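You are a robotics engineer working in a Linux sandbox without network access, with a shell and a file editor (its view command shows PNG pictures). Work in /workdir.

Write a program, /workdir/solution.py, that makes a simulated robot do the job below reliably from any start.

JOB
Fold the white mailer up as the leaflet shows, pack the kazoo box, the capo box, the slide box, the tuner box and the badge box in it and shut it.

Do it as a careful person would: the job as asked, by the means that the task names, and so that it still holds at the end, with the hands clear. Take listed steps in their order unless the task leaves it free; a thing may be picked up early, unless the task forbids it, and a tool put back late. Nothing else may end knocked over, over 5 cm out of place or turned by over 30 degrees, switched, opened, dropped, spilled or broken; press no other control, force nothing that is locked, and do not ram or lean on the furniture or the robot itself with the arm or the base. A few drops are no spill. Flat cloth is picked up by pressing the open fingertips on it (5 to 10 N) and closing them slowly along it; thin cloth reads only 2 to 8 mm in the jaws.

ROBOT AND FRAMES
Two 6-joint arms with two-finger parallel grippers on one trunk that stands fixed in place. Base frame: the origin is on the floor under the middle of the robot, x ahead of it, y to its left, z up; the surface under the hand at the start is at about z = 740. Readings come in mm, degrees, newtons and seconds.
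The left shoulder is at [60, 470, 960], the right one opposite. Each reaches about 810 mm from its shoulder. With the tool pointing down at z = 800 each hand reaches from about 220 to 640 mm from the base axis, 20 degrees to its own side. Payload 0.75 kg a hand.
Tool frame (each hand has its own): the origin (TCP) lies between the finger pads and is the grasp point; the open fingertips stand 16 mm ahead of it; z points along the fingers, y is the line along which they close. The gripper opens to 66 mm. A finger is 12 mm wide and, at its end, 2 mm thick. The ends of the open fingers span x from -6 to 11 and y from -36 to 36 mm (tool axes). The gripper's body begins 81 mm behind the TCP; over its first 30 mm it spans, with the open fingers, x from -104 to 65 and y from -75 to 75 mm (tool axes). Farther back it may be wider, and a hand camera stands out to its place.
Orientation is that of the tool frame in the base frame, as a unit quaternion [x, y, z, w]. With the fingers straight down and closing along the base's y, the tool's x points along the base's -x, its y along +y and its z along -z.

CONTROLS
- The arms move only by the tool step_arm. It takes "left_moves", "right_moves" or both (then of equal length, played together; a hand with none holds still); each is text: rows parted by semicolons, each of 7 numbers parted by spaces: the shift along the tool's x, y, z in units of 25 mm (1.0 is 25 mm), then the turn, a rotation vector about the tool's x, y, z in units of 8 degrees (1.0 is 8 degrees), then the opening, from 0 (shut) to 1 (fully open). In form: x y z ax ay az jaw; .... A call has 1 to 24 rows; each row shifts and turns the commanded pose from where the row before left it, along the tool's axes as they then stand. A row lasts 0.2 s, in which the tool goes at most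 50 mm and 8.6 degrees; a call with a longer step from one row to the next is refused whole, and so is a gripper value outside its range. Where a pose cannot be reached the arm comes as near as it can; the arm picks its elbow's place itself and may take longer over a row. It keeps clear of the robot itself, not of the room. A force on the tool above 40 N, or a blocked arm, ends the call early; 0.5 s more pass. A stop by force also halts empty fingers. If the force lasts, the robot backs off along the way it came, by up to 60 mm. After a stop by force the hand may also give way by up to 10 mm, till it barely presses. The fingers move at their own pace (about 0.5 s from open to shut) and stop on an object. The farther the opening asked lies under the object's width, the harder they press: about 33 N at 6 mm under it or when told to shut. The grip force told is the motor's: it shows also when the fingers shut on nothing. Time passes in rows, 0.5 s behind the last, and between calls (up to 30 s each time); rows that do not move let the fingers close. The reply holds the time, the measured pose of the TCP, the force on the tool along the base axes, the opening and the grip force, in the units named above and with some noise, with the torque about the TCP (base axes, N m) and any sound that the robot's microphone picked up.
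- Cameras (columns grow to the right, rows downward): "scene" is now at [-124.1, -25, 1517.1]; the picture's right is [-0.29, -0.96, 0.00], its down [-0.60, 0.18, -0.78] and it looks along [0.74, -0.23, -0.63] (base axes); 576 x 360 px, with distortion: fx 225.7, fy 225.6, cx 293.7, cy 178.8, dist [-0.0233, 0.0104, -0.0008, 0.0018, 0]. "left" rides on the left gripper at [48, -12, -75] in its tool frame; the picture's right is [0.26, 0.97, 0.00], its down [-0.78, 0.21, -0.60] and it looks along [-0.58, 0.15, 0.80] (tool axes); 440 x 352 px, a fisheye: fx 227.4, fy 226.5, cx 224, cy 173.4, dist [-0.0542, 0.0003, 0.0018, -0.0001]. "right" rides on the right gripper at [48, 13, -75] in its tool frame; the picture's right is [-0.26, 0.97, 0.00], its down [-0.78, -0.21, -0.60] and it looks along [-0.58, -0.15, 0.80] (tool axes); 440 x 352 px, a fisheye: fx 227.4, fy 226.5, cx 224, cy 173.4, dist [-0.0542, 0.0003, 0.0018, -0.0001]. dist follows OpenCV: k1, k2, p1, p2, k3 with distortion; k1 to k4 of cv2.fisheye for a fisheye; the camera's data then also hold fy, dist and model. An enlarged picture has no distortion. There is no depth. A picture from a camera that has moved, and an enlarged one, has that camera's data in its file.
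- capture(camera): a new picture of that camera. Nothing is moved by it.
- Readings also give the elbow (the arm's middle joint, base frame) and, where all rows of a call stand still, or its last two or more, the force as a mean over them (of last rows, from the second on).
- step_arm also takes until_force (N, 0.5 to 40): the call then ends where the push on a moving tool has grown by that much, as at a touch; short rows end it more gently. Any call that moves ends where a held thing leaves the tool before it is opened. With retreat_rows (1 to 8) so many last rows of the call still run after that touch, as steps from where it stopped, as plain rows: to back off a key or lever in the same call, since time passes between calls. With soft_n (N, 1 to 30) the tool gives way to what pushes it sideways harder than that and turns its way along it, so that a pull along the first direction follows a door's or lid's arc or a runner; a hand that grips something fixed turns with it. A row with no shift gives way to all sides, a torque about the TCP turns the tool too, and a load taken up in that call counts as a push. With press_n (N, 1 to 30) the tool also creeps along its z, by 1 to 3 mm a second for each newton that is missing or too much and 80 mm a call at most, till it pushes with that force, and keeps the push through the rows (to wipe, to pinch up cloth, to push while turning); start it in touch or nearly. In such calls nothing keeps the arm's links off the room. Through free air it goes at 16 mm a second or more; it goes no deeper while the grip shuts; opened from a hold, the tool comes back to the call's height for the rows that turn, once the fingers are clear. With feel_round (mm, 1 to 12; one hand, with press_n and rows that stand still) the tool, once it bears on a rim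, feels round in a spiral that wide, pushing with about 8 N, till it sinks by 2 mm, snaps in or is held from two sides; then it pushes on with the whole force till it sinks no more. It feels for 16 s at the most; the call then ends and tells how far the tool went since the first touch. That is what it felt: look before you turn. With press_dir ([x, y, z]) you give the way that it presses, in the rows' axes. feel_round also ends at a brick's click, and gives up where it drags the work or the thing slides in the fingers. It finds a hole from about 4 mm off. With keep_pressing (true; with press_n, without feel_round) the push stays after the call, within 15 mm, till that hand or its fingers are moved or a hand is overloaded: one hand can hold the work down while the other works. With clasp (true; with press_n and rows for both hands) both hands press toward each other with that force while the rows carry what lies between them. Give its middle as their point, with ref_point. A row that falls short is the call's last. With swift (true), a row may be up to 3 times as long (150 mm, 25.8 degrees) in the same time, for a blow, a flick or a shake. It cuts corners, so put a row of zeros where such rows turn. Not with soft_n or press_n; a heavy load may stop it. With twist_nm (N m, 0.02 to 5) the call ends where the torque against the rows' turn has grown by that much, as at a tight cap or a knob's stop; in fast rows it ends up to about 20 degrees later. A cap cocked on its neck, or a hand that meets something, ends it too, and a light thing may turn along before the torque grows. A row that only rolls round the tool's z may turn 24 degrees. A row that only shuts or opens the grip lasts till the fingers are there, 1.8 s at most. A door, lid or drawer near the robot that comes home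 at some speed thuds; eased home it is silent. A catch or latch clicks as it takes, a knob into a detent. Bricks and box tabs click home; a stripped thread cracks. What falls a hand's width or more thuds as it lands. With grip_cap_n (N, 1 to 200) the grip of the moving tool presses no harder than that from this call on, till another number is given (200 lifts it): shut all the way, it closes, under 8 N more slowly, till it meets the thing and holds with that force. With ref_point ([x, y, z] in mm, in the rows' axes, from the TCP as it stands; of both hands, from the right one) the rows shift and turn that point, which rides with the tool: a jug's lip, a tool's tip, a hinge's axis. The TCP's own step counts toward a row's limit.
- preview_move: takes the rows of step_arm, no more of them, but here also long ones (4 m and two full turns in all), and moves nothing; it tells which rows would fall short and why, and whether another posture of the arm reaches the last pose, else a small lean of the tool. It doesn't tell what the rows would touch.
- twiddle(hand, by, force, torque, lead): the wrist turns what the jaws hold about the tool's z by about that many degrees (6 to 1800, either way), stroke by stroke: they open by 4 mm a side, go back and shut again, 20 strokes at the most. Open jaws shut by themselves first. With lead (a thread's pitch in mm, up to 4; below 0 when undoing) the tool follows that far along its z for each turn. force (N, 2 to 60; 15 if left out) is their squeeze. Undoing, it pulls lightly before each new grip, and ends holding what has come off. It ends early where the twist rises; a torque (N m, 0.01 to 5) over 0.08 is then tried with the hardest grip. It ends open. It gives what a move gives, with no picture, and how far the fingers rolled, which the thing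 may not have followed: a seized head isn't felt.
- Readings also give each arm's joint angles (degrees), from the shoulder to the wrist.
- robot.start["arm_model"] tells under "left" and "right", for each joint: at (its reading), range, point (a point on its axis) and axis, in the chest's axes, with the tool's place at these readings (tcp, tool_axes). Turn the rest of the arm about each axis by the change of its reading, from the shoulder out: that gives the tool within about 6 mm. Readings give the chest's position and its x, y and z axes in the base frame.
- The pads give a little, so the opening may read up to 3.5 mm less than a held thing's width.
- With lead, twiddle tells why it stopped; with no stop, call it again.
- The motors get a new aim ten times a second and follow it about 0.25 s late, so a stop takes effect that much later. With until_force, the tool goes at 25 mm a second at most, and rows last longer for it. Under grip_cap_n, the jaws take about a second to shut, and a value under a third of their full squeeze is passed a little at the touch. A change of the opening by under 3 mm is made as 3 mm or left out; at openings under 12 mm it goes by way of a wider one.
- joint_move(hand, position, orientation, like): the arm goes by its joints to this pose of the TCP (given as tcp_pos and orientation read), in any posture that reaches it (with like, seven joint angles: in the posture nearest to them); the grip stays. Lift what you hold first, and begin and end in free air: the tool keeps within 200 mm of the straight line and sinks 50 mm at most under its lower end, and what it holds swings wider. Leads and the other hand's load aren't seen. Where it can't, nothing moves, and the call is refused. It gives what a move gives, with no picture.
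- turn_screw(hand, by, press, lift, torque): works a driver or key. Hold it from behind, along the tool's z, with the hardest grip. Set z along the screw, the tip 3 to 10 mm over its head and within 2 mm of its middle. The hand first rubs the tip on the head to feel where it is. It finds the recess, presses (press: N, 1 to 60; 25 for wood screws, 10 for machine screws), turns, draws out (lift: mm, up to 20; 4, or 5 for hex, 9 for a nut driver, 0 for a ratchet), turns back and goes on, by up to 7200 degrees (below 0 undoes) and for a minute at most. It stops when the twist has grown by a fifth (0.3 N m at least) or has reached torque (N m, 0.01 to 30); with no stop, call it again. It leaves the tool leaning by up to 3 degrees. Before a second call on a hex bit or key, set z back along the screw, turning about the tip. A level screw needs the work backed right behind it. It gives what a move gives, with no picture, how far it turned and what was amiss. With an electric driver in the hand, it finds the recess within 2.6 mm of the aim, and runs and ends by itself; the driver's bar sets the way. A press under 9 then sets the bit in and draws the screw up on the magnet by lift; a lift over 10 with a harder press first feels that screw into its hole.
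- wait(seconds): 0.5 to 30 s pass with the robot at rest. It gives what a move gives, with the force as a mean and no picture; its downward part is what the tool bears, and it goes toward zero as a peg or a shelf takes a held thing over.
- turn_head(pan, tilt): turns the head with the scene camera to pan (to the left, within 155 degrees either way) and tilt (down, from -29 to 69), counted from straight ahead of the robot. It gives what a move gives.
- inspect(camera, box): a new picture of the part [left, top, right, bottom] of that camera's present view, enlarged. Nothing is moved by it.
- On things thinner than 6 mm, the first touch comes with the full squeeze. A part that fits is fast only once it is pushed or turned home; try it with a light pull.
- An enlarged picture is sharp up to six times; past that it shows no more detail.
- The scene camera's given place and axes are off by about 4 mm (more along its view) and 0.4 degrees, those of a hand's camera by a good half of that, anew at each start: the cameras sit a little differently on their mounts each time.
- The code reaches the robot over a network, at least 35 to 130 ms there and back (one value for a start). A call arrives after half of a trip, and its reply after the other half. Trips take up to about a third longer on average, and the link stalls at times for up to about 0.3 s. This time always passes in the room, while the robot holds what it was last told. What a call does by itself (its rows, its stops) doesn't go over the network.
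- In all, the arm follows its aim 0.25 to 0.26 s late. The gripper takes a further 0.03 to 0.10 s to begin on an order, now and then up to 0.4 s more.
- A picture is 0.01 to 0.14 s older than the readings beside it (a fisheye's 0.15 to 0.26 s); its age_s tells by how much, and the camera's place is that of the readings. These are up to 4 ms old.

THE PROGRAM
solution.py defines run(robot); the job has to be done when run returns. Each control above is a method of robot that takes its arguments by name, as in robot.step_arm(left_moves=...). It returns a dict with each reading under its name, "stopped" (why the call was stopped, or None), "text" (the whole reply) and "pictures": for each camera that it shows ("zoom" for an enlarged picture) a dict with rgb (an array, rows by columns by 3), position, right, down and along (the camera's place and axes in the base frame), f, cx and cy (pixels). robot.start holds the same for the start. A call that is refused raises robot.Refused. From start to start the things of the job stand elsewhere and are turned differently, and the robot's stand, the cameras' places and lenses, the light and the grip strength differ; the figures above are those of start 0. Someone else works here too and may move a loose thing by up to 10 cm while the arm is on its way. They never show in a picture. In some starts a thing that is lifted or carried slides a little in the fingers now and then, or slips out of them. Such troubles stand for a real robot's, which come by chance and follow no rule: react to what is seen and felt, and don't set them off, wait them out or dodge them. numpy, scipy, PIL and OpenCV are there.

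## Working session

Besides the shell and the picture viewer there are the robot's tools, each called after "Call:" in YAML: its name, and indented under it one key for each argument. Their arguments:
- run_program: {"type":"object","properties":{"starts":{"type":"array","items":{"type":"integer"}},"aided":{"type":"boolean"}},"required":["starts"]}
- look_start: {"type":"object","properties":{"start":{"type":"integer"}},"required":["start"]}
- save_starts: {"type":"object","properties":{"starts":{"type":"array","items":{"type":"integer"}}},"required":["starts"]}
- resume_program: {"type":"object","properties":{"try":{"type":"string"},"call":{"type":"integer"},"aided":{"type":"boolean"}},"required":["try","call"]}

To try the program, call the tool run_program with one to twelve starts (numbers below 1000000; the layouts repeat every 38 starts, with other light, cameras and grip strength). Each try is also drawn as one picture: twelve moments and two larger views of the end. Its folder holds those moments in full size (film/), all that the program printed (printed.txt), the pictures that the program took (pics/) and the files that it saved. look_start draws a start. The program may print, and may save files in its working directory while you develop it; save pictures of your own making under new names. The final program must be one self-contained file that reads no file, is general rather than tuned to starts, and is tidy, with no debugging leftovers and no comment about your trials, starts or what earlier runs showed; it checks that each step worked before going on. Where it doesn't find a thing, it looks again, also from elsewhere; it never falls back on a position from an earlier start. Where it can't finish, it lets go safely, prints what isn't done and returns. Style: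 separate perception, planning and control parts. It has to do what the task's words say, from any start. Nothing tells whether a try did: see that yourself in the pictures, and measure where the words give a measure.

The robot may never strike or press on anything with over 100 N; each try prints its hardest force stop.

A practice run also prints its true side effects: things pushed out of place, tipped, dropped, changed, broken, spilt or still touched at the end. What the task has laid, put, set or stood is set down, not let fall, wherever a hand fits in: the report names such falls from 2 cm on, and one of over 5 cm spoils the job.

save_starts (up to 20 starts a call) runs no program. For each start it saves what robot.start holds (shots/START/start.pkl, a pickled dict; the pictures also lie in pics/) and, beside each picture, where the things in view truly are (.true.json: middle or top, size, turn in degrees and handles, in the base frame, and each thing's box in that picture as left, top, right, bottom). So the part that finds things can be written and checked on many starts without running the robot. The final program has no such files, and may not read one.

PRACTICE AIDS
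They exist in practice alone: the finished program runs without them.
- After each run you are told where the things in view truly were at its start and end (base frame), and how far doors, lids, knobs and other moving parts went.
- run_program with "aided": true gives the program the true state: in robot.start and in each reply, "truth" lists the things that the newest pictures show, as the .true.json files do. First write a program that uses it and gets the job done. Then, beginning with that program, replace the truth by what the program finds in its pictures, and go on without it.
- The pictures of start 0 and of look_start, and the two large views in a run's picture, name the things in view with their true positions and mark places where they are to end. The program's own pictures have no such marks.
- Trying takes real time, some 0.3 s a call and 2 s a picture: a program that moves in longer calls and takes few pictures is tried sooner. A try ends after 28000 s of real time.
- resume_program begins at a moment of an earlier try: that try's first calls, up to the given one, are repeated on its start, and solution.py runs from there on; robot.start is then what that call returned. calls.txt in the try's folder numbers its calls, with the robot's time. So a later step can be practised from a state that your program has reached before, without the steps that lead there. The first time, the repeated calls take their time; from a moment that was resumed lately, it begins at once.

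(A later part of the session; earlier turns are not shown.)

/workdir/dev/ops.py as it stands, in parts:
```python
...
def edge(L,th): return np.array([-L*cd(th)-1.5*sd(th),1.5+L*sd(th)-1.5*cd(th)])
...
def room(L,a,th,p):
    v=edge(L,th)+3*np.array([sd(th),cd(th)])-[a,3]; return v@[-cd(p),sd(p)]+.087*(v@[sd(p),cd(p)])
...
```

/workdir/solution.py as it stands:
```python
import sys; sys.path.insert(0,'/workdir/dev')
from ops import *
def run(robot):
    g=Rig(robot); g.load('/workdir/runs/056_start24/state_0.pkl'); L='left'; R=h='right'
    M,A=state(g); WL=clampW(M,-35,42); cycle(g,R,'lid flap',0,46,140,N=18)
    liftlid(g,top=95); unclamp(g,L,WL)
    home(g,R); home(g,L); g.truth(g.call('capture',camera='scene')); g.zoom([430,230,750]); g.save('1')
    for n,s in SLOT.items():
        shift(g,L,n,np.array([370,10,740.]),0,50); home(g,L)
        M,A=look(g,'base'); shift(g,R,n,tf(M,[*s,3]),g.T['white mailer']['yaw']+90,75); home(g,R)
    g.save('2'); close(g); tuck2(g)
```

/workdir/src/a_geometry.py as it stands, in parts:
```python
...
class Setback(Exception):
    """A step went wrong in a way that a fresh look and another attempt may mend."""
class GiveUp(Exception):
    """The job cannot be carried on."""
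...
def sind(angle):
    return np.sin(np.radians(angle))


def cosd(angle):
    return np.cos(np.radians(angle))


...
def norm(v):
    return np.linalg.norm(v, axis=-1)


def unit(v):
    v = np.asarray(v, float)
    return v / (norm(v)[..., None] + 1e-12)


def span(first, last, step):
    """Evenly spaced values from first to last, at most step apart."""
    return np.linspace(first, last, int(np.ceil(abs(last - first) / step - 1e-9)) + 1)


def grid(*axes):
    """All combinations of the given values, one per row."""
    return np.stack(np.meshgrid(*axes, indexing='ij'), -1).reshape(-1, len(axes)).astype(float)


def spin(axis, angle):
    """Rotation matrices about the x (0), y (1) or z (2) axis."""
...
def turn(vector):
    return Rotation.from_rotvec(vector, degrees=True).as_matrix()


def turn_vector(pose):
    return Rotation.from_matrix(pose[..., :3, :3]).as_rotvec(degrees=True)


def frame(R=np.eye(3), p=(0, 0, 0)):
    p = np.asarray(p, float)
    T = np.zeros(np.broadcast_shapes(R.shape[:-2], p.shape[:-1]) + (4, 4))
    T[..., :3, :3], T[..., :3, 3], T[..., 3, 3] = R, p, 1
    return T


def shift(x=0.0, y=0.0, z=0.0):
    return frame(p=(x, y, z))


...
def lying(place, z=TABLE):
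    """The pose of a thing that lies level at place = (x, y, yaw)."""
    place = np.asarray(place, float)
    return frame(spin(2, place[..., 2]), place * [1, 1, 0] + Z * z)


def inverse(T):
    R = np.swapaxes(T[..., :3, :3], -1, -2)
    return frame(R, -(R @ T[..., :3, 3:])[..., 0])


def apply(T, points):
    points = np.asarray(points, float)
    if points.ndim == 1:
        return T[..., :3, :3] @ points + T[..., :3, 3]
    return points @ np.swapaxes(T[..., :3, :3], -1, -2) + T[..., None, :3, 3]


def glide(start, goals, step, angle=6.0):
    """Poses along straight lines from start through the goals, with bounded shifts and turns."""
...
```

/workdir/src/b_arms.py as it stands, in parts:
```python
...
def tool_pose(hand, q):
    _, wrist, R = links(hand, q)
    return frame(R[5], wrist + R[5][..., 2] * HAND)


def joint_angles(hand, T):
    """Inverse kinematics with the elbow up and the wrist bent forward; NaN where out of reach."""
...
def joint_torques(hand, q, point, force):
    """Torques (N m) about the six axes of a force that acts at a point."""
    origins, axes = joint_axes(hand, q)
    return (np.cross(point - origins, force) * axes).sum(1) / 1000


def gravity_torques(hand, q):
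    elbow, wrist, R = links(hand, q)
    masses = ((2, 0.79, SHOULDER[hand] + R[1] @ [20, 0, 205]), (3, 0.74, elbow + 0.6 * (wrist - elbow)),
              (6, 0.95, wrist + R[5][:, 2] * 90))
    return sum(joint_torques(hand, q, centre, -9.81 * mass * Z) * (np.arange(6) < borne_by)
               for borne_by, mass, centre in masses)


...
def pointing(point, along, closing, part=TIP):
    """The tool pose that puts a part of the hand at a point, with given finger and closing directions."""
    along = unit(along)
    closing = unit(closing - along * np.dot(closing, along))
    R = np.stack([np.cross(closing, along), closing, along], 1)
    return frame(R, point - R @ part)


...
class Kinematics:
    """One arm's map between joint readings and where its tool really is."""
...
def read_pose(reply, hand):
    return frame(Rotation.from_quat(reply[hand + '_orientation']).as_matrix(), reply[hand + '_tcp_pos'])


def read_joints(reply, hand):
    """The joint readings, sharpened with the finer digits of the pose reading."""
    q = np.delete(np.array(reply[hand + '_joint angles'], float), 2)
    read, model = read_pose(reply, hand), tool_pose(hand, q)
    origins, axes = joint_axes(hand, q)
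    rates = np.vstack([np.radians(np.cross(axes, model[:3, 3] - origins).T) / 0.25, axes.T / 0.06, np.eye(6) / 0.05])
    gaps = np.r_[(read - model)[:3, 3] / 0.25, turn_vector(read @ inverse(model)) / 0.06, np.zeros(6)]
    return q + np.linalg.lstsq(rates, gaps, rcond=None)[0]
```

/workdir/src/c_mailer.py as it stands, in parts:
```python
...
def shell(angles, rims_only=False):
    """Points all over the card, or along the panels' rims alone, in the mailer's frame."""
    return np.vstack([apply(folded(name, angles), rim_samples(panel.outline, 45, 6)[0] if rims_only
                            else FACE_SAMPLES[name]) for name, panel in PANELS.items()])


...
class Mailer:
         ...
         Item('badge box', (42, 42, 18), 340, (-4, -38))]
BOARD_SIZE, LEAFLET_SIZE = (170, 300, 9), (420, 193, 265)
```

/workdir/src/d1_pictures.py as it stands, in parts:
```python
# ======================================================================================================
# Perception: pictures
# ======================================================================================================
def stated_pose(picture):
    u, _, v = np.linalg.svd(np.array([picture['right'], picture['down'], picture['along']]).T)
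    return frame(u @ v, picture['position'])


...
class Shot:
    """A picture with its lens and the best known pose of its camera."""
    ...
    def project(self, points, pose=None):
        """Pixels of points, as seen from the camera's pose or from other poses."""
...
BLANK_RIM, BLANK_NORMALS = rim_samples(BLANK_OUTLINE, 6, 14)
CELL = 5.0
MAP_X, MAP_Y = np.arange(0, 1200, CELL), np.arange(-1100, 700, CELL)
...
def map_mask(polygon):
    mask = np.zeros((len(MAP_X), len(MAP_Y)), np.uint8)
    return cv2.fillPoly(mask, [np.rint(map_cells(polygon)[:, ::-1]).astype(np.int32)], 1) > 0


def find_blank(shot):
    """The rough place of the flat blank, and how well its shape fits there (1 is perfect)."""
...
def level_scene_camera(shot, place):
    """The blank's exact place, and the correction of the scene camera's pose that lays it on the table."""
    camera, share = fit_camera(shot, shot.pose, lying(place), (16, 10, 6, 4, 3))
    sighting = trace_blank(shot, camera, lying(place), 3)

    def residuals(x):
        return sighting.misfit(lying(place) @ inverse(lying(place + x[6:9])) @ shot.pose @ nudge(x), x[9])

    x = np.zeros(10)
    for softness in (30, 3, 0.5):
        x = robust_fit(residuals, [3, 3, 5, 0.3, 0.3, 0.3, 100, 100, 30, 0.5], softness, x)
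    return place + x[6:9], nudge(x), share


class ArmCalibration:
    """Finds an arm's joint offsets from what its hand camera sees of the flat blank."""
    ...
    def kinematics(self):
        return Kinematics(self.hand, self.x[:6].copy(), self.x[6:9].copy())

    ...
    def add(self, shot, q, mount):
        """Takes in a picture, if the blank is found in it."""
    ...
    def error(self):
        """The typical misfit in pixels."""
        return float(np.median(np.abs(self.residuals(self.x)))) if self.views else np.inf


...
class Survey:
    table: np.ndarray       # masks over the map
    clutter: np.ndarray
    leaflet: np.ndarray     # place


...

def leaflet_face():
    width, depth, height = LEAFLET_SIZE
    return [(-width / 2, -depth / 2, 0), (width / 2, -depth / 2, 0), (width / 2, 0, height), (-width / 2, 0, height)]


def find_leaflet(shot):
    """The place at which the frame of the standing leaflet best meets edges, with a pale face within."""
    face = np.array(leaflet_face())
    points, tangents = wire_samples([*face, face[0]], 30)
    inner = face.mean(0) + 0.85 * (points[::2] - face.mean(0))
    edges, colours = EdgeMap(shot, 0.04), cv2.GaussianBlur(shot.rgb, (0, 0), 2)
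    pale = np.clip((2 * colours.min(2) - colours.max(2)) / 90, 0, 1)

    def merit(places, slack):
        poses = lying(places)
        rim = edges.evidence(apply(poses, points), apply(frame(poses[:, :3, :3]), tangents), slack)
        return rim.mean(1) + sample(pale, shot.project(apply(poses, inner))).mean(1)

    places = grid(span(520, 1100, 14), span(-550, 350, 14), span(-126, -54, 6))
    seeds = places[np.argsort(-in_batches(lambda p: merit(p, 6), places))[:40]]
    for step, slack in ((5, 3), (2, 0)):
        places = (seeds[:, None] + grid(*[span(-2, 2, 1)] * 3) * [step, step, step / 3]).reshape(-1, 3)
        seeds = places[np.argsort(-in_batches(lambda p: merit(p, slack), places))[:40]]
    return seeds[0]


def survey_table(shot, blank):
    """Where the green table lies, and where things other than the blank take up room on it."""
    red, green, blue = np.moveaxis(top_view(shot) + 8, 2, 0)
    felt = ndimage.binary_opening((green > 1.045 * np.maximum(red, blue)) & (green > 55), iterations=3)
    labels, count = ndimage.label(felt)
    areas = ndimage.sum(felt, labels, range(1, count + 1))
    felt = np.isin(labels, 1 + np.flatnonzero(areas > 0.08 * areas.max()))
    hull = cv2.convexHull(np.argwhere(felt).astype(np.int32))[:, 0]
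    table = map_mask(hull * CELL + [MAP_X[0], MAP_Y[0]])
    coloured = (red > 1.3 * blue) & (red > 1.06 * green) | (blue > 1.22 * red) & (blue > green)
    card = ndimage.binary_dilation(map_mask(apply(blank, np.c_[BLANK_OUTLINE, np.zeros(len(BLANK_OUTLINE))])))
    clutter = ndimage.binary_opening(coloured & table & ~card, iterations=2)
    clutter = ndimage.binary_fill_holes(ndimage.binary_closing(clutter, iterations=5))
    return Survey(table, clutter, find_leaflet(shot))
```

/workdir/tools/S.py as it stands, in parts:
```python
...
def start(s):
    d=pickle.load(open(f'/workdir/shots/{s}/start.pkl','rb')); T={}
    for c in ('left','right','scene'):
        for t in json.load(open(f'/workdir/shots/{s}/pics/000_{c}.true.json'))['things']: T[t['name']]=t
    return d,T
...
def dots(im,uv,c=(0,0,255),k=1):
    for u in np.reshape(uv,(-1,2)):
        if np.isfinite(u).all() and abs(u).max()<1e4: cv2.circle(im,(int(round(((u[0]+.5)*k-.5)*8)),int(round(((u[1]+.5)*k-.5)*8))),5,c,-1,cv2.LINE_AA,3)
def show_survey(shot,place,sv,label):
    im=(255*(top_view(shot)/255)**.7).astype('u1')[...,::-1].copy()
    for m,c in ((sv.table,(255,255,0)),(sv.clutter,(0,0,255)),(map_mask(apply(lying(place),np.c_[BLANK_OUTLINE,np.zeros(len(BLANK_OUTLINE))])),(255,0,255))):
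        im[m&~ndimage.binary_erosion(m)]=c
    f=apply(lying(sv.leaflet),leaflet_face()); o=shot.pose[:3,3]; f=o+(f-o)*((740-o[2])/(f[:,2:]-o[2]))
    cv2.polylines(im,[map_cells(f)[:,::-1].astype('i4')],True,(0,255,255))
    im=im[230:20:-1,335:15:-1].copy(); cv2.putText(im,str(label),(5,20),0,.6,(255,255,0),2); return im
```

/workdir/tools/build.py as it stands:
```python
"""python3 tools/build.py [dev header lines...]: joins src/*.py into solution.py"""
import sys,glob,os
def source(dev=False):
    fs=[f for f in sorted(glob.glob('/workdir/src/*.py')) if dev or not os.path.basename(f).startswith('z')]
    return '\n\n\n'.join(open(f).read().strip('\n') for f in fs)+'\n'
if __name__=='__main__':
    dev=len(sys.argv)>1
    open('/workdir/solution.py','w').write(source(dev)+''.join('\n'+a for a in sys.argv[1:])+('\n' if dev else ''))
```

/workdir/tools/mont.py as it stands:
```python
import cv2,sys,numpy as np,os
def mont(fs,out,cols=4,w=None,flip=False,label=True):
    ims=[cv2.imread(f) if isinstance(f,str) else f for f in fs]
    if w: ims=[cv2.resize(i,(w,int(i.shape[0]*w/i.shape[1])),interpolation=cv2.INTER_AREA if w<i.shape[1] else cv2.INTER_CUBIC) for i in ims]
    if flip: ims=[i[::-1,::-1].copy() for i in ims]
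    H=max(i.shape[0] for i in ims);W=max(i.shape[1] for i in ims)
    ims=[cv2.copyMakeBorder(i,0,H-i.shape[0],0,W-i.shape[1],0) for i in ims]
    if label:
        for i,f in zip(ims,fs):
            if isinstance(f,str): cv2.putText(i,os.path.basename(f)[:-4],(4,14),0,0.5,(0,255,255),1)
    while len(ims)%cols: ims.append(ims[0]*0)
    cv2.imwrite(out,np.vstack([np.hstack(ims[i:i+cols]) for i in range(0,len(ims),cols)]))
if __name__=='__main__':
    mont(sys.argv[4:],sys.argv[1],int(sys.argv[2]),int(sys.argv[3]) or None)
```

View /workdir/view/a.png

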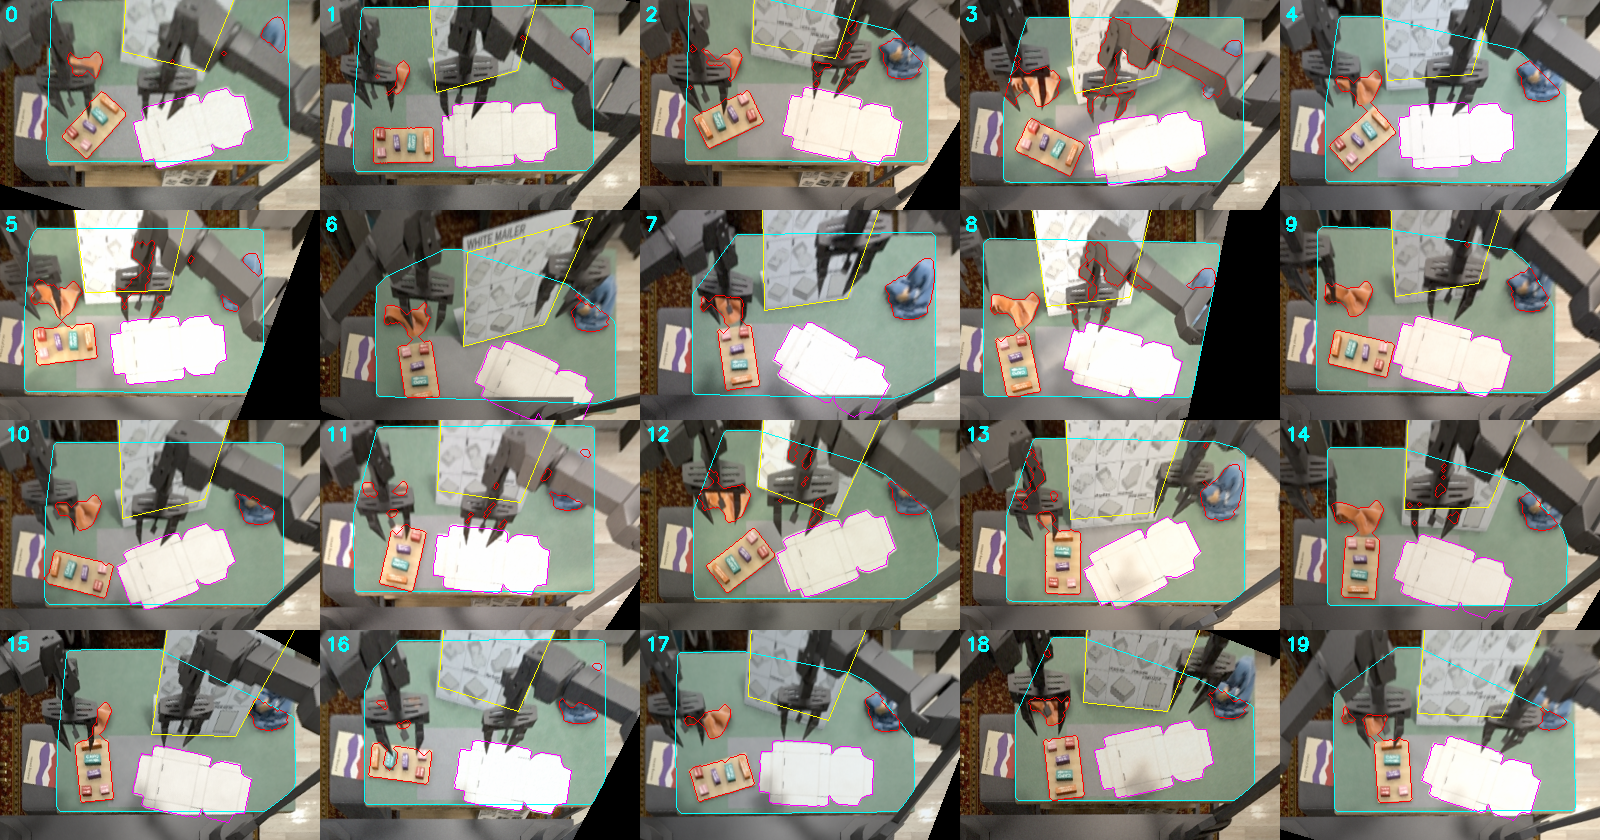

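```bash
cd /workdir/tools; cat > t2.py <<'E'
from S import *
ims=[]
for s in (6,21):
    d,T=start(s); sh=Shot(d['pictures']['scene']); L=T['mailer leaflet']; P=lying([*L['centre'][:2],L['yaw']])
    im=cv2.resize(sh.picture['rgb'][...,::-1],None,fx=4,fy=4,interpolation=cv2.INTER_CUBIC).copy()
    for y,c in ((0,(0,0,255)),(48,(0,255,0)),(96,(255,0,0))): dots(im,sh.project(apply(P,grid(span(-210,210,20),[y],[265]))),c,4)
    dots(im,sh.project(apply(P,grid(span(-210,210,20),[-96],[0]))),(0,255,255),4)
    b=np.array(L['box'])*4; ims.append(im[b[1]-40:b[3]+20,b[0]-40:b[2]+40])
mont(ims,'/workdir/view/a.png',2)
E
python3 t2.py
```

```text
(no output)
```

View /workdir/view/a.png

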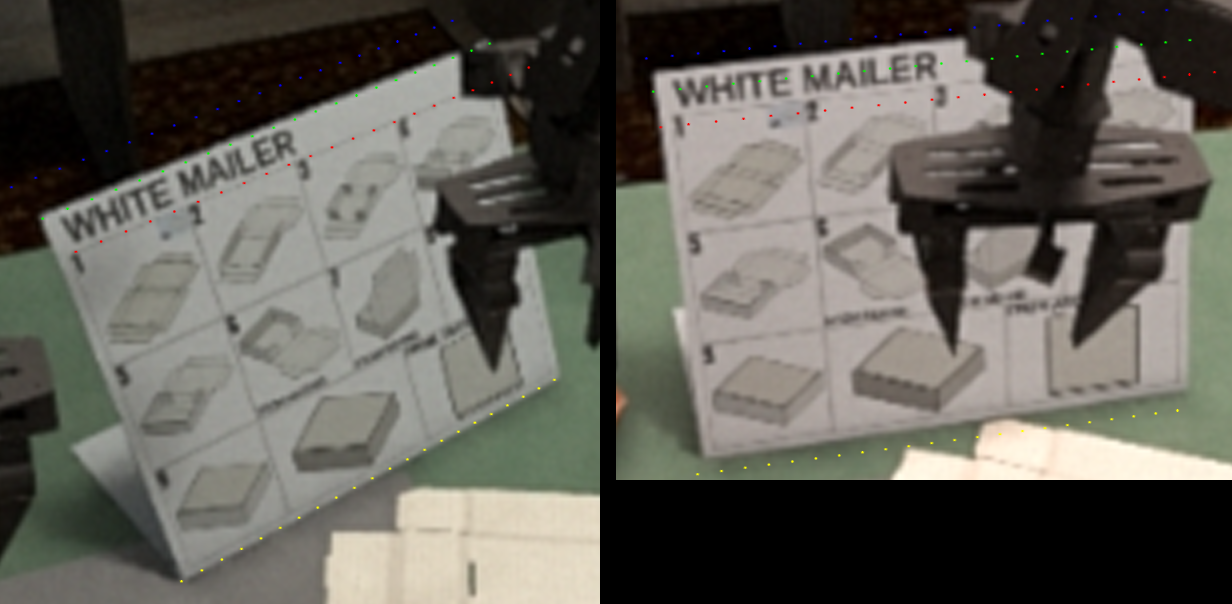

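```bash
cd /workdir/src && python3 - <<'E'
s=open('d1_pictures.py').read()
s=s.replace("""    width, depth, height = LEAFLET_SIZE
    return [(-width / 2, -depth / 2, 0), (width / 2, -depth / 2, 0), (width / 2, 0, height), (-width / 2, 0, height)]
""","@@").replace("def leaflet_face():\n@@\n\n","").replace("np.array(leaflet_face())","LEAFLET_FACE").replace("[3, 3, 5, 0.3, 0.3, 0.3, 100, 100, 30, 0.5]","[3, 3, 5, 0.5, 0.5, 0.5, 100, 100, 30, 0.5]")
open('d1_pictures.py','w').write(s)
s=open('c_mailer.py').read()
s=s.replace("BOARD_SIZE, LEAFLET_SIZE = (170, 300, 9), (420, 193, 265)","BOARD_HEIGHT = 9.0\nLEAFLET_FACE = np.array([(-210, -96, 0), (210, -96, 0), (210, 45, 265), (-210, 45, 265.0)])")
open('c_mailer.py','w').write(s)
E
sed -i 's/leaflet_face()/LEAFLET_FACE/' ../tools/S.py
cat > e1_room.py <<'E'
# ======================================================================================================
# Planning: room to move
# ======================================================================================================

BOARD_WITH_ITEMS, CLOTH_HEIGHT = 35.0, 55.0
PARKED = {hand: pointing(np.array([250, -520 * side, 1045.0]), -Z, Y) for hand, side in SIDE.items()}


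class Room:
    """Distances to what must not be touched: the robot's trunk, the leaflet and the things on the table."""

    def __init__(self, survey=None):
        x, y = np.meshgrid(MAP_X, MAP_Y, indexing='ij')
        heights, self.table = np.zeros(x.shape), np.ones(x.shape, bool)
        if survey:
            self.table = survey.table
            heights[survey.clutter] = CLOTH_HEIGHT
            heights[survey.board] = BOARD_WITH_ITEMS
            across, back, _ = apply(inverse(lying(survey.leaflet)), np.dstack([x, y, x * 0])).transpose(2, 0, 1)
            (_, foot, _), _, (half, ridge, top), _ = LEAFLET_FACE
            easel = (np.abs(across) < half + 5) & (back > foot - 5) & (back < -foot)
            heights[easel] = np.interp(back, [foot - 10, ridge], [0, top])[easel]
        levels = np.arange(0, 400, CELL)
        taken = (levels < heights[..., None]) | (
            (x < PLATFORM_FRONT)[..., None] & (levels > 25) & (levels < PLATFORM_TOP - TABLE))
        self.distances = (ndimage.distance_transform_edt(~taken) - ndimage.distance_transform_edt(taken)) * CELL
        self.insets = (ndimage.distance_transform_edt(self.table) - ndimage.distance_transform_edt(~self.table)) * CELL

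    @staticmethod
    def look_up(values, points):
        cells = (np.nan_to_num(points) - [MAP_X[0], MAP_Y[0], TABLE]) / CELL + 0.5
        return values[tuple(np.clip(cells[..., i], 0, n - 1).astype(np.int32) for i, n in enumerate(values.shape))]

    def clearance(self, points):
        return self.look_up(self.distances, points) - CELL / 2

    def inset(self, points):
        """How far points lie within the table's edge."""
        return self.look_up(self.insets, points) - CELL / 2


def joint_path(arm, poses):
    """Joint readings along a path of poses, without jumps of the wrist."""
    return np.unwrap(arm.joints(poses), period=360, axis=-2)


def joint_leeway(q):
    """How far a posture is from the joints' ends, from a stretched elbow and from a straight wrist."""
    ends = np.minimum(q - JOINT_LOW, JOINT_HIGH - 3 - q).min(-1)
    return np.nan_to_num(np.minimum(ends, np.minimum((q[..., 2] - 27) * 0.7, q[..., 4] - 12)), nan=-50)


def ease(arm, room, paths):
    """The least leeway along paths (..., n, 4, 4), in degrees of the joints and half millimetres of room."""
    spheres = np.vstack([HAND_SPHERES, [[*TIP - 5 * Z, 5], [0, 0, -35, 22]]])
    free = (room.clearance(apply(paths, spheres[:, :3])) - spheres[:, 3]).min(-1) / 2
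    return np.minimum(joint_leeway(joint_path(arm, paths)), free).min(-1)


def plan_travel(arm, room, start, goal, opening, obstacles):
    """A joint path between two postures that keeps off the table, the room and the obstacle points."""
    tree = cKDTree(obstacles)

    def clearances(path):
        centres, radii = arm.spheres(path, opening)
        nearest = np.minimum(np.minimum(room.clearance(centres), centres[..., 2] - TABLE), tree.query(centres)[0])
        return (nearest - radii).min(1)

    def through(postures):
        return np.vstack([start] + [np.linspace(a, b, int(np.abs(b - a).max() / 2.5) + 2)[1:]
                                    for a, b in zip([start] + postures, postures)])

    def raised(q, height):
        pose = arm.pose(q)
        inward = unit((SHOULDER[arm.hand] + 150 * X - pose[:3, 3]) * [1, 1, 0])
        options = arm.joints(np.array([shift(*(height * Z + pull * inward)) @ pose for pull in (0, 30, 60, 100)]))
        return list(options[joint_leeway(options) > 0][:1])

    routes = [[]] + [raised(start, up) + raised(goal, down) for up, down in
                     ((0, 50), (50, 0), (50, 50), (110, 110), (0, 170), (170, 0), (170, 170), (240, 240))]
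    routes += [raised(start, up) + [arm.joints(PARKED[arm.hand])] + raised(goal, up) for up in (0, 80, 170)]
    best = (-np.inf, None)
    for route in routes:
        path = through(route + [goal])
        free = clearances(path)
        steps = np.arange(len(path))
        wanted = np.minimum(np.minimum(free[0] + 2 * steps, free[-1] + 2 * steps[::-1]) - 4, 22)
        spare = (free - wanted).min()
        if spare >= 0:
            return path[::-2][::-1]
        if spare > best[0]:
            best = spare, path
    if best[0] < -15:
        raise Setback(f'no free way for the {arm.hand} hand')
    return best[1]


def plan_calibration(arm, room, blank, mount, count):
    """Postures, as unlike each other as may be, from which the hand camera sees much of the blank."""
    rng = np.random.default_rng(0)
    n = 6000
    tilt = spin(2, rng.uniform(-180, 180, n))
    R = tilt @ spin(0, rng.uniform(0, 55, n)) @ np.swapaxes(tilt, 1, 2) @ spin(2, rng.uniform(-180, 180, n)) @ spin(1, 180)
    tips = apply(blank, rng.uniform((-200, -450, 55), (200, 300, 150), (n, 3)))
    poses = frame(R, tips - R @ TIP)
    rim = apply(inverse(poses @ mount), apply(blank, BLANK_RIM[::3]))
    seen = (np.abs(rim[..., 0]) < 1.1 * rim[..., 2]) & (rim[..., 1] > -0.8 * rim[..., 2]) & (rim[..., 1] < 0.3 * rim[..., 2])
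    worth = (seen * np.minimum(300 / norm(rim), 1)).mean(1)
    usable = (ease(arm, room, poses[:, None]) > 14) & (apply(poses, HAND_CORNERS)[..., 2].min(1) > TABLE + 50)
    order = np.argsort(-worth * usable)[:max(min(np.sum(usable & (worth > 0.3)), 500), min(usable.sum(), 60))]
    postures = arm.joints(poses[order])
    scaled = postures / (postures.std(0) + 1e-6)
    chosen = [0]
    while len(chosen) < count:
        chosen.append(int(norm(scaled[:, None] - scaled[chosen]).min(1).argmax()))
    tour = [chosen.pop(0)]
    while chosen:
        tour.append(chosen.pop(int(np.abs(postures[chosen] - postures[tour[-1]]).max(1).argmin())))
    return postures[tour]
E
python3 - <<'E'
s=open('d1_pictures.py').read()
s=s.replace("""    clutter: np.ndarray
""","""    clutter: np.ndarray
    board: np.ndarray
""").replace("""    return Survey(table, clutter, find_leaflet(shot))""","""    wood = clutter & (red > 1.3 * blue) & (red < 1.42 * green) & (green > 1.15 * blue)
    labels, count = ndimage.label(ndimage.binary_opening(wood))
    patch = labels == 1 + np.argmax(ndimage.sum(wood, labels, range(1, count + 1)))
    corners = cv2.boxPoints(cv2.minAreaRect(np.argwhere(patch).astype(np.int32)))
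    board = map_mask(corners * CELL + [MAP_X[0], MAP_Y[0]])
    return Survey(table, clutter & ~ndimage.binary_dilation(board, iterations=2), board, find_leaflet(shot))""")
open('d1_pictures.py','w').write(s)
E
sed -i 's/(sv.clutter,(0,0,255)),/(sv.clutter,(0,0,255)),(sv.board,(255,0,0)),/' ../tools/S.py
cat > f_control.py <<'E'
# ======================================================================================================
# Control: moving the soft arms
# ======================================================================================================

class Arm:
    """What an arm is meant to do, and the command that makes its soft joints do it."""

    def __init__(self, hand, reply):
        self.hand = hand
        self.kinematics = Kinematics(hand)
        self.opening = FULL_OPENING
        self.push, self.push_at = np.zeros(3), TIP
        self.rest_at(read_joints(reply, hand))
        self.sent = self.command(self.goal)

    def rest_at(self, q):
        self.goal, self.heading, self.trim = q, np.zeros(6), np.zeros(6)

    def command(self, q):
        """Leads the wanted posture by the joints' sag and dead band, and by the give that makes the push."""
        point = apply(tool_pose(self.hand, q), self.push_at)
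        give = SAG * gravity_torques(self.hand, q) - joint_torques(self.hand, q, point, self.push) / STIFFNESS
        return q - give + self.heading * (DEAD_BAND + DEAD_BAND_PER_LOAD * np.abs(give)) + self.trim

    def advance(self, q):
        self.heading = np.clip(self.heading + (q - self.goal) / 0.12, -1, 1)
        self.goal = q
        return self.command(q)

    def rows_needed(self, command):
        step = inverse(tool_pose(self.hand, self.sent)) @ tool_pose(self.hand, command)
        return int(max(norm(step[:3, 3]) / 46, norm(turn_vector(step)) / 8)) + 1

    def row(self, command, opening):
        step = inverse(tool_pose(self.hand, self.sent)) @ tool_pose(self.hand, command)
        self.sent, self.opening = command, float(np.clip(opening, 0, FULL_OPENING))
        return ' '.join(f'{v:.5f}' for v in (*step[:3, 3] / 25, *turn_vector(step) / 8, self.opening / FULL_OPENING))


class Rig:
    """The robot, moved in true poses."""
    ROWS_PER_CALL = 24

    def __init__(self, robot):
        self.robot, self.reply = robot, robot.start
        self.arms = {hand: Arm(hand, robot.start) for hand in SIDE}
        self.clicks = 0

    def call(self, name, **arguments):
        try:
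            reply = getattr(self.robot, name)(**arguments)
        except self.robot.Refused as refusal:
            raise Setback(f'{name} was refused: {refusal}') from refusal
        if 'left_tcp_pos' in reply:
            self.reply = reply
        self.clicks += str(reply.get('heard') or '').count('click')
        return reply

    def picture(self, camera, box=None):
        if box is None:
            return self.call('capture', camera=camera)['pictures'][camera]
        return self.call('inspect', camera=camera, box=[int(v) for v in box])['pictures']['zoom']

    def joints(self, hand):
        return read_joints(self.reply, hand)

    def pose(self, hand):
        return self.arms[hand].kinematics.pose(self.joints(hand))

    def goal(self, hand):
        return self.arms[hand].kinematics.pose(self.arms[hand].goal)

    def opening(self, hand):
        return self.reply[hand + '_opening']

    def anchor(self, hand):
        """Makes the robot's commanded pose known again, after a stop has changed it."""
        arm = self.arms[hand]
        arm.push = np.zeros(3)
        arm.rest_at(self.joints(hand))
        arm.sent = arm.command(arm.goal)
        pose = tool_pose(hand, arm.sent)
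        try:
            self.call('joint_move', hand=hand, position=pose[:3, 3].tolist(), like=np.insert(arm.sent, 2, 0).tolist(),
                      orientation=Rotation.from_matrix(pose[:3, :3]).as_quat().tolist())
        except Setback:
            arm.sent = arm.goal

    def play(self, paths, openings=None, **options):
        """Plays joint paths of one or both hands together; openings gives each hand's at every step."""
        count = max(len(path) for path in paths.values())
        paths = {hand: list(path) + [path[-1]] * (count - len(path)) for hand, path in paths.items()}
        openings = {hand: np.broadcast_to((openings or {}).get(hand, self.arms[hand].opening), count) for hand in paths}
        for hand, path in paths.items():
            if not (joint_leeway(np.array(path)) > -8).all():
                raise Setback(f'the {hand} arm cannot follow the path')
        rows, steps = {hand: [] for hand in paths}, []
        for i in range(count):
            moves = {hand: (self.arms[hand].sent, self.arms[hand].advance(path[i])) for hand, path in paths.items()}
            parts = max(self.arms[hand].rows_needed(end) for hand, (_, end) in moves.items())
            for hand, (start, end) in moves.items():
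                rows[hand] += [self.arms[hand].row(q, openings[hand][i]) for q in np.linspace(start, end, parts + 1)[1:]]
            steps += [i] * parts
        for first in range(0, len(steps), self.ROWS_PER_CALL):
            moves = {hand + '_moves': ';'.join(rows[hand][first:first + self.ROWS_PER_CALL]) for hand in paths}
            reply = self.call('step_arm', **moves, **options)
            trouble = reply['stopped'] or ('out of reach' in reply['text'] and 'out of reach')
            if not trouble:
                continue
            pushes = {hand: self.arms[hand].push for hand in paths}
            for hand in paths:
                self.anchor(hand)
            if 'left the tool' not in trouble:
                raise Setback(trouble[:90])
            row = re.search(r'row (\d+)', trouble)
            done = min(steps[min(first + (int(row.group(1)) if row else 1), len(steps) - 1)], count - 1)
            for hand in paths:
                self.arms[hand].push = pushes[hand]
            return self.play({hand: path[done:] for hand, path in paths.items()},
                             {hand: values[done:] for hand, values in openings.items()}, **options)

    def follow(self, hand, poses, opening=None, **options):
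        """One row for each pose."""
        self.play({hand: self.arms[hand].kinematics.joints(np.array(poses))},
                  None if opening is None else {hand: opening}, **options)

    def line(self, hand, *goals, step=12, angle=6, opening=None):
        """Straight lines through the goals, at most step mm and angle degrees a row."""
        self.follow(hand, glide(self.goal(hand), goals, step, angle), opening)

    def lines(self, goals, step):
        """Both hands along straight lines, leaving and arriving together."""
        count = max(len(glide(self.goal(hand), [goal], step)) for hand, goal in goals.items())
        paths = {}
        for hand, goal in goals.items():
            arm = self.arms[hand]
            paths[hand] = np.linspace(arm.goal, arm.kinematics.joints(goal), count + 1)[1:]
        self.play(paths)

    def grip(self, hand, opening, force=None, rows=3):
        cap = {} if force is None else {'grip_cap_n': force}
        self.play({hand: [self.arms[hand].goal] * rows}, {hand: opening}, **cap)

    def bear(self, hand, force, at=TIP):
        """From the next move on, the hand presses down with this force."""
        self.arms[hand].push, self.arms[hand].push_at = -force * Z, at

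    def settle(self, hand, tries=2):
        """Corrects what the joints still lack of their goal."""
        arm = self.arms[hand]
        for _ in range(tries):
            miss = inverse(self.goal(hand)) @ self.pose(hand)
            if norm(apply(miss, TIP) - TIP) < 1.2 and norm(turn_vector(miss)) < 0.6:
                return
            lack = arm.goal - self.joints(hand)
            lack[np.abs(lack) < 0.06] = 0
            arm.trim = arm.trim + 0.7 * lack * (lack * arm.heading > 0.9 * np.abs(lack))
            arm.heading = np.where(lack != 0, np.sign(lack), arm.heading)
            self.play({hand: [arm.goal]})
E
cat > g1_job.py <<'E'
# ======================================================================================================
# The job: getting to know the scene, and moving about in it
# ======================================================================================================

class Workshop:
    """The robot together with all that is known of the scene."""
    HEAD_POSES = ((-12, 50), (-30, 55), (8, 55))
    CALIBRATION_VIEWS = 14

    def __init__(self, robot):
        self.rig = Rig(robot)
        self.room, self.survey = Room(), None
        self.scene, self.correction = None, np.eye(4)
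        self.mailer = None

    def zoom(self, points, border=8):
        """An enlarged scene picture that holds all the points."""
        pixels = self.scene.project(np.array(points))
        low, high = pixels.min(0) - border, pixels.max(0) + border
        half = np.minimum(max(*((high - low) / self.scene.size), 1 / 6), 1) * (self.scene.size - 1) / 2
        middle = np.clip((low + high) / 2, half, self.scene.size - 1 - half)
        return Shot(self.rig.picture('scene', np.r_[middle - half, middle + half]), self.correction)

    def obstacles(self, hand):
        """Points on the mailer and on the other arm."""
        other = self.rig.arms[LEFT if hand == RIGHT else RIGHT]
        centres, radii = other.kinematics.spheres(other.goal, other.opening)
        skin = centres[:, None] + radii[:, None, None] * unit(grid(*[(-1, 0, 1)] * 3))
        card = [apply(self.mailer.pose, shell(self.mailer.angles))] if self.mailer else []
        return np.vstack([skin.reshape(-1, 3)] + card)

    def travel(self, hand, pose, opening=None):
        """Takes a hand through free air to a pose."""
        arm = self.rig.arms[hand]
        goal = arm.kinematics.joints(pose)
        if joint_leeway(goal) < -5:
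            raise Setback(f'the {hand} hand cannot reach its next pose')
        path = plan_travel(arm.kinematics, self.room, arm.goal, goal, max(arm.opening, opening or 0), self.obstacles(hand))
        arm.trim, arm.push = np.zeros(6), np.zeros(3)
        self.rig.play({hand: path}, None if opening is None else {hand: opening})

    def park(self, *hands):
        for hand in hands:
            if norm((self.rig.goal(hand) - PARKED[hand])[:3, 3]) > 40:
                self.travel(hand, PARKED[hand])

    def look_around(self):
        """Finds the blank, the table and what stands on it."""
        for hand in SIDE:
            self.rig.anchor(hand)
            self.rig.line(hand, shift(260 - self.rig.goal(hand)[0, 3], -60 * SIDE[hand], 30) @ self.rig.goal(hand), step=30)
        self.park(RIGHT, LEFT)
        for pan, tilt in self.HEAD_POSES:
            self.rig.call('turn_head', pan=pan, tilt=tilt)
            self.rig.call('wait', seconds=1)
            self.correction = np.eye(4)
            self.scene = Shot(self.rig.picture('scene'))
            place, fit = find_blank(self.scene)
            if fit < 0.35:
                continue
            place, self.correction, share = level_scene_camera(self.zoom(apply(lying(place), BLANK_RIM)), place)
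            if share > 0.5:
                break
        else:
            raise GiveUp('the flat mailer was not found')
        self.scene = Shot(self.scene.picture, self.correction)
        self.mailer = Mailer(place)
        overview = self.zoom(grid((200, 900), (-950, 500), [TABLE]).tolist() + [[1000, -200, 1050]], 0)
        self.survey = survey_table(overview, self.mailer.pose)
        self.room = Room(self.survey)

    def calibrate(self, hand):
        """Learns where an arm's tool really is, from views of the flat blank."""
        rig, arm = self.rig, self.rig.arms[hand]
        mount = inverse(read_pose(rig.robot.start, hand)) @ stated_pose(rig.robot.start['pictures'][hand])
        calibration = ArmCalibration(hand, self.mailer.pose)
        for q in plan_calibration(arm.kinematics, self.room, self.mailer.pose, mount, self.CALIBRATION_VIEWS):
            self.travel(hand, arm.kinematics.pose(q), FULL_OPENING)
            rig.call('wait', seconds=0.5)
            shot = Shot(rig.picture(hand))
            q = rig.joints(hand)
            calibration.add(shot, q, inverse(read_pose(rig.reply, hand)) @ shot.pose)
        arm.kinematics = calibration.kinematics
        self.park(hand)
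        return calibration
E
cat > z_dev.py <<'E'
import pickle, os, time
np.set_printoptions(suppress=True, linewidth=200, precision=1)
DEV = {'n': 0, 'truth': {}, 'fresh': [], 'log': []}
_call = Rig.call
def _counted(self, name, **k):
    DEV['n'] += 1
    r = _call(self, name, **k)
    for p in (r.get('pictures') or {}).values(): p['call'] = DEV['n']
    if r.get('truth'):
        DEV['fresh'] = [t['name'] for t in r['truth']]; DEV['truth'].update({t['name']: t for t in r['truth']})
    if r.get('stopped') or 'out of reach' in r.get('text', ''):
        print('  STOP call', DEV['n'], (r.get('stopped') or [l for l in r['text'].split('\n') if 'out of reach' in l][0])[:150])
    return r
Rig.call = _counted

def stage_a(robot):
    w = Workshop(robot); w.look_around(); out = {'place': w.mailer.place, 'corr': w.correction, 'survey': w.survey, 'scene': w.scene.picture}
    for h in (RIGHT, LEFT):
        c = w.calibrate(h); out[h] = c.x, c.views, [s.shot.picture['call'] for s in c.sightings]
        print(h, len(c.views), '%.2f' % c.error(), c.x)
        arm = w.rig.arms[h]; tips = []
        for y in ((-130, 60) if h == RIGHT else (-175,)):
            lean = 0 if h == RIGHT else 40
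            P = [w.mailer.pose @ pointing(np.array([20, y, 12.]), np.array([0, sind(lean), -cosd(lean)]), s * v) for v in (X, Y) for s in (1, -1)]
            P = P[:2] if h == LEFT or y < 0 else P[2:]
            e = ease(arm.kinematics, w.room, np.array(P)[:, None])
            if e.max() < 0: continue
            P = P[e.argmax()]; w.travel(h, shift(z=50) @ P, 66); w.rig.line(h, P); w.rig.settle(h)
            s = w.zoom([apply(P, TIP)]); tips.append((s.picture['call'], w.rig.pose(h), w.rig.opening(h))); w.rig.line(h, shift(z=50) @ P)
        out[h + ' tips'] = tips; w.park(h)
    pickle.dump(out, open('a.pkl', 'wb')); print('calls', DEV['n'], w.rig.reply['t'])
E
cd ../tools; cat > fake.py <<'E'
"""a kinematic stand-in for the robot"""
from S import *
class Fake:
    class Refused(Exception): pass
    def __init__(s,st):
        s.start,s.T=start(st); s.P={h:read_pose(s.start,h) for h in SIDE}; s.rows=0; s.open={h:66. for h in SIDE}; s.sag=True
    def rep(s):
        r=dict(s.start); r['text']=''
        for h in SIDE:
            q=joint_angles(h,s.P[h]); assert np.isfinite(q).all(),('unreachable command',h); r[h+'_opening']=s.open[h]
            r[h+'_tcp_pos']=s.P[h][:3,3]; r[h+'_orientation']=Rotation.from_matrix(s.P[h][:3,:3]).as_quat(); r[h+'_joint angles']=np.insert(q,2,0)
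        r['pictures']=dict(s.start['pictures'],zoom=s.start['pictures']['scene']); return r
    def step_arm(s,**k):
        for h in SIDE:
            for row in (k.get(h+'_moves') or '').split(';'):
                if row:
                    v=np.array(row.split(),float); assert norm(v[:3])<2 and norm(v[3:6])<1.075,row
                    s.P[h]=s.P[h]@frame(turn(v[3:6]*8),v[:3]*25); s.rows+=1; s.open[h]=v[6]*66
                    q=joint_angles(h,s.P[h]); assert (q>JOINT_LOW).all() and (q<JOINT_HIGH).all(),('command beyond limits',h,q)
        return s.rep()
    def joint_move(s,hand,position,orientation,like=None):
        s.P[hand]=frame(Rotation.from_quat(orientation).as_matrix(),position); return s.rep()
    def __getattr__(s,n): return lambda **k: s.rep()
E
cat > t3.py <<'E'
from fake import *
import S
S.level_scene_camera=lambda sh,p:(p,np.eye(4),1)
S.ArmCalibration.add=lambda *a:None; S.Rig.settle=lambda *a:None
os.chdir('/tmp')
for s in map(int,sys.argv[1:]):
    t=time.time(); f=Fake(s)
    import io,contextlib
    with contextlib.redirect_stdout(io.StringIO()): S.pickle=type('P',(),{'dump':lambda *a:None}); stage_a(f)
    print(s,f.rows,round(time.time()-t,1),end=' | ')
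E
python3 t3.py 0 6 24 27 19
```

```text
0 703 4.8 | Traceback (most recent call last):
  File "/workdir/tools/t3.py", line 7, in <module>
    t=time.time(); f=Fake(s)
                     ~~~~^^^
  File "/workdir/tools/fake.py", line 6, in __init__
    s.start,s.T=start(st); s.P={h:read_pose(s.start,h) for h in SIDE}; s.rows=0; s.open={h:66. for h in SIDE}; s.sag=True
                ~~~~~^^^^
  File "/workdir/tools/S.py", line 7, in start
    d=pickle.load(open(f'/workdir/shots/{s}/start.pkl','rb')); T={}
      ^^^^^^^^^^^
AttributeError: type object 'P' has no attribute 'load'
```

```bash
cd /workdir/tools; sed -i "s/S.pickle=type('P',(),{'dump':lambda \*a:None}); //" t3.py; python3 t3.py 6 24 27 19 2 31 21 7 2>&1 | tail -5; python3 build.py "run=stage_a"
```

```text
6 646 4.7 | 24 891 4.8 | 27 750 4.8 | 19 715 4.6 | 2 940 4.7 | 31 655 4.6 | 21 674 4.7 | 7 696 4.6 | 
```

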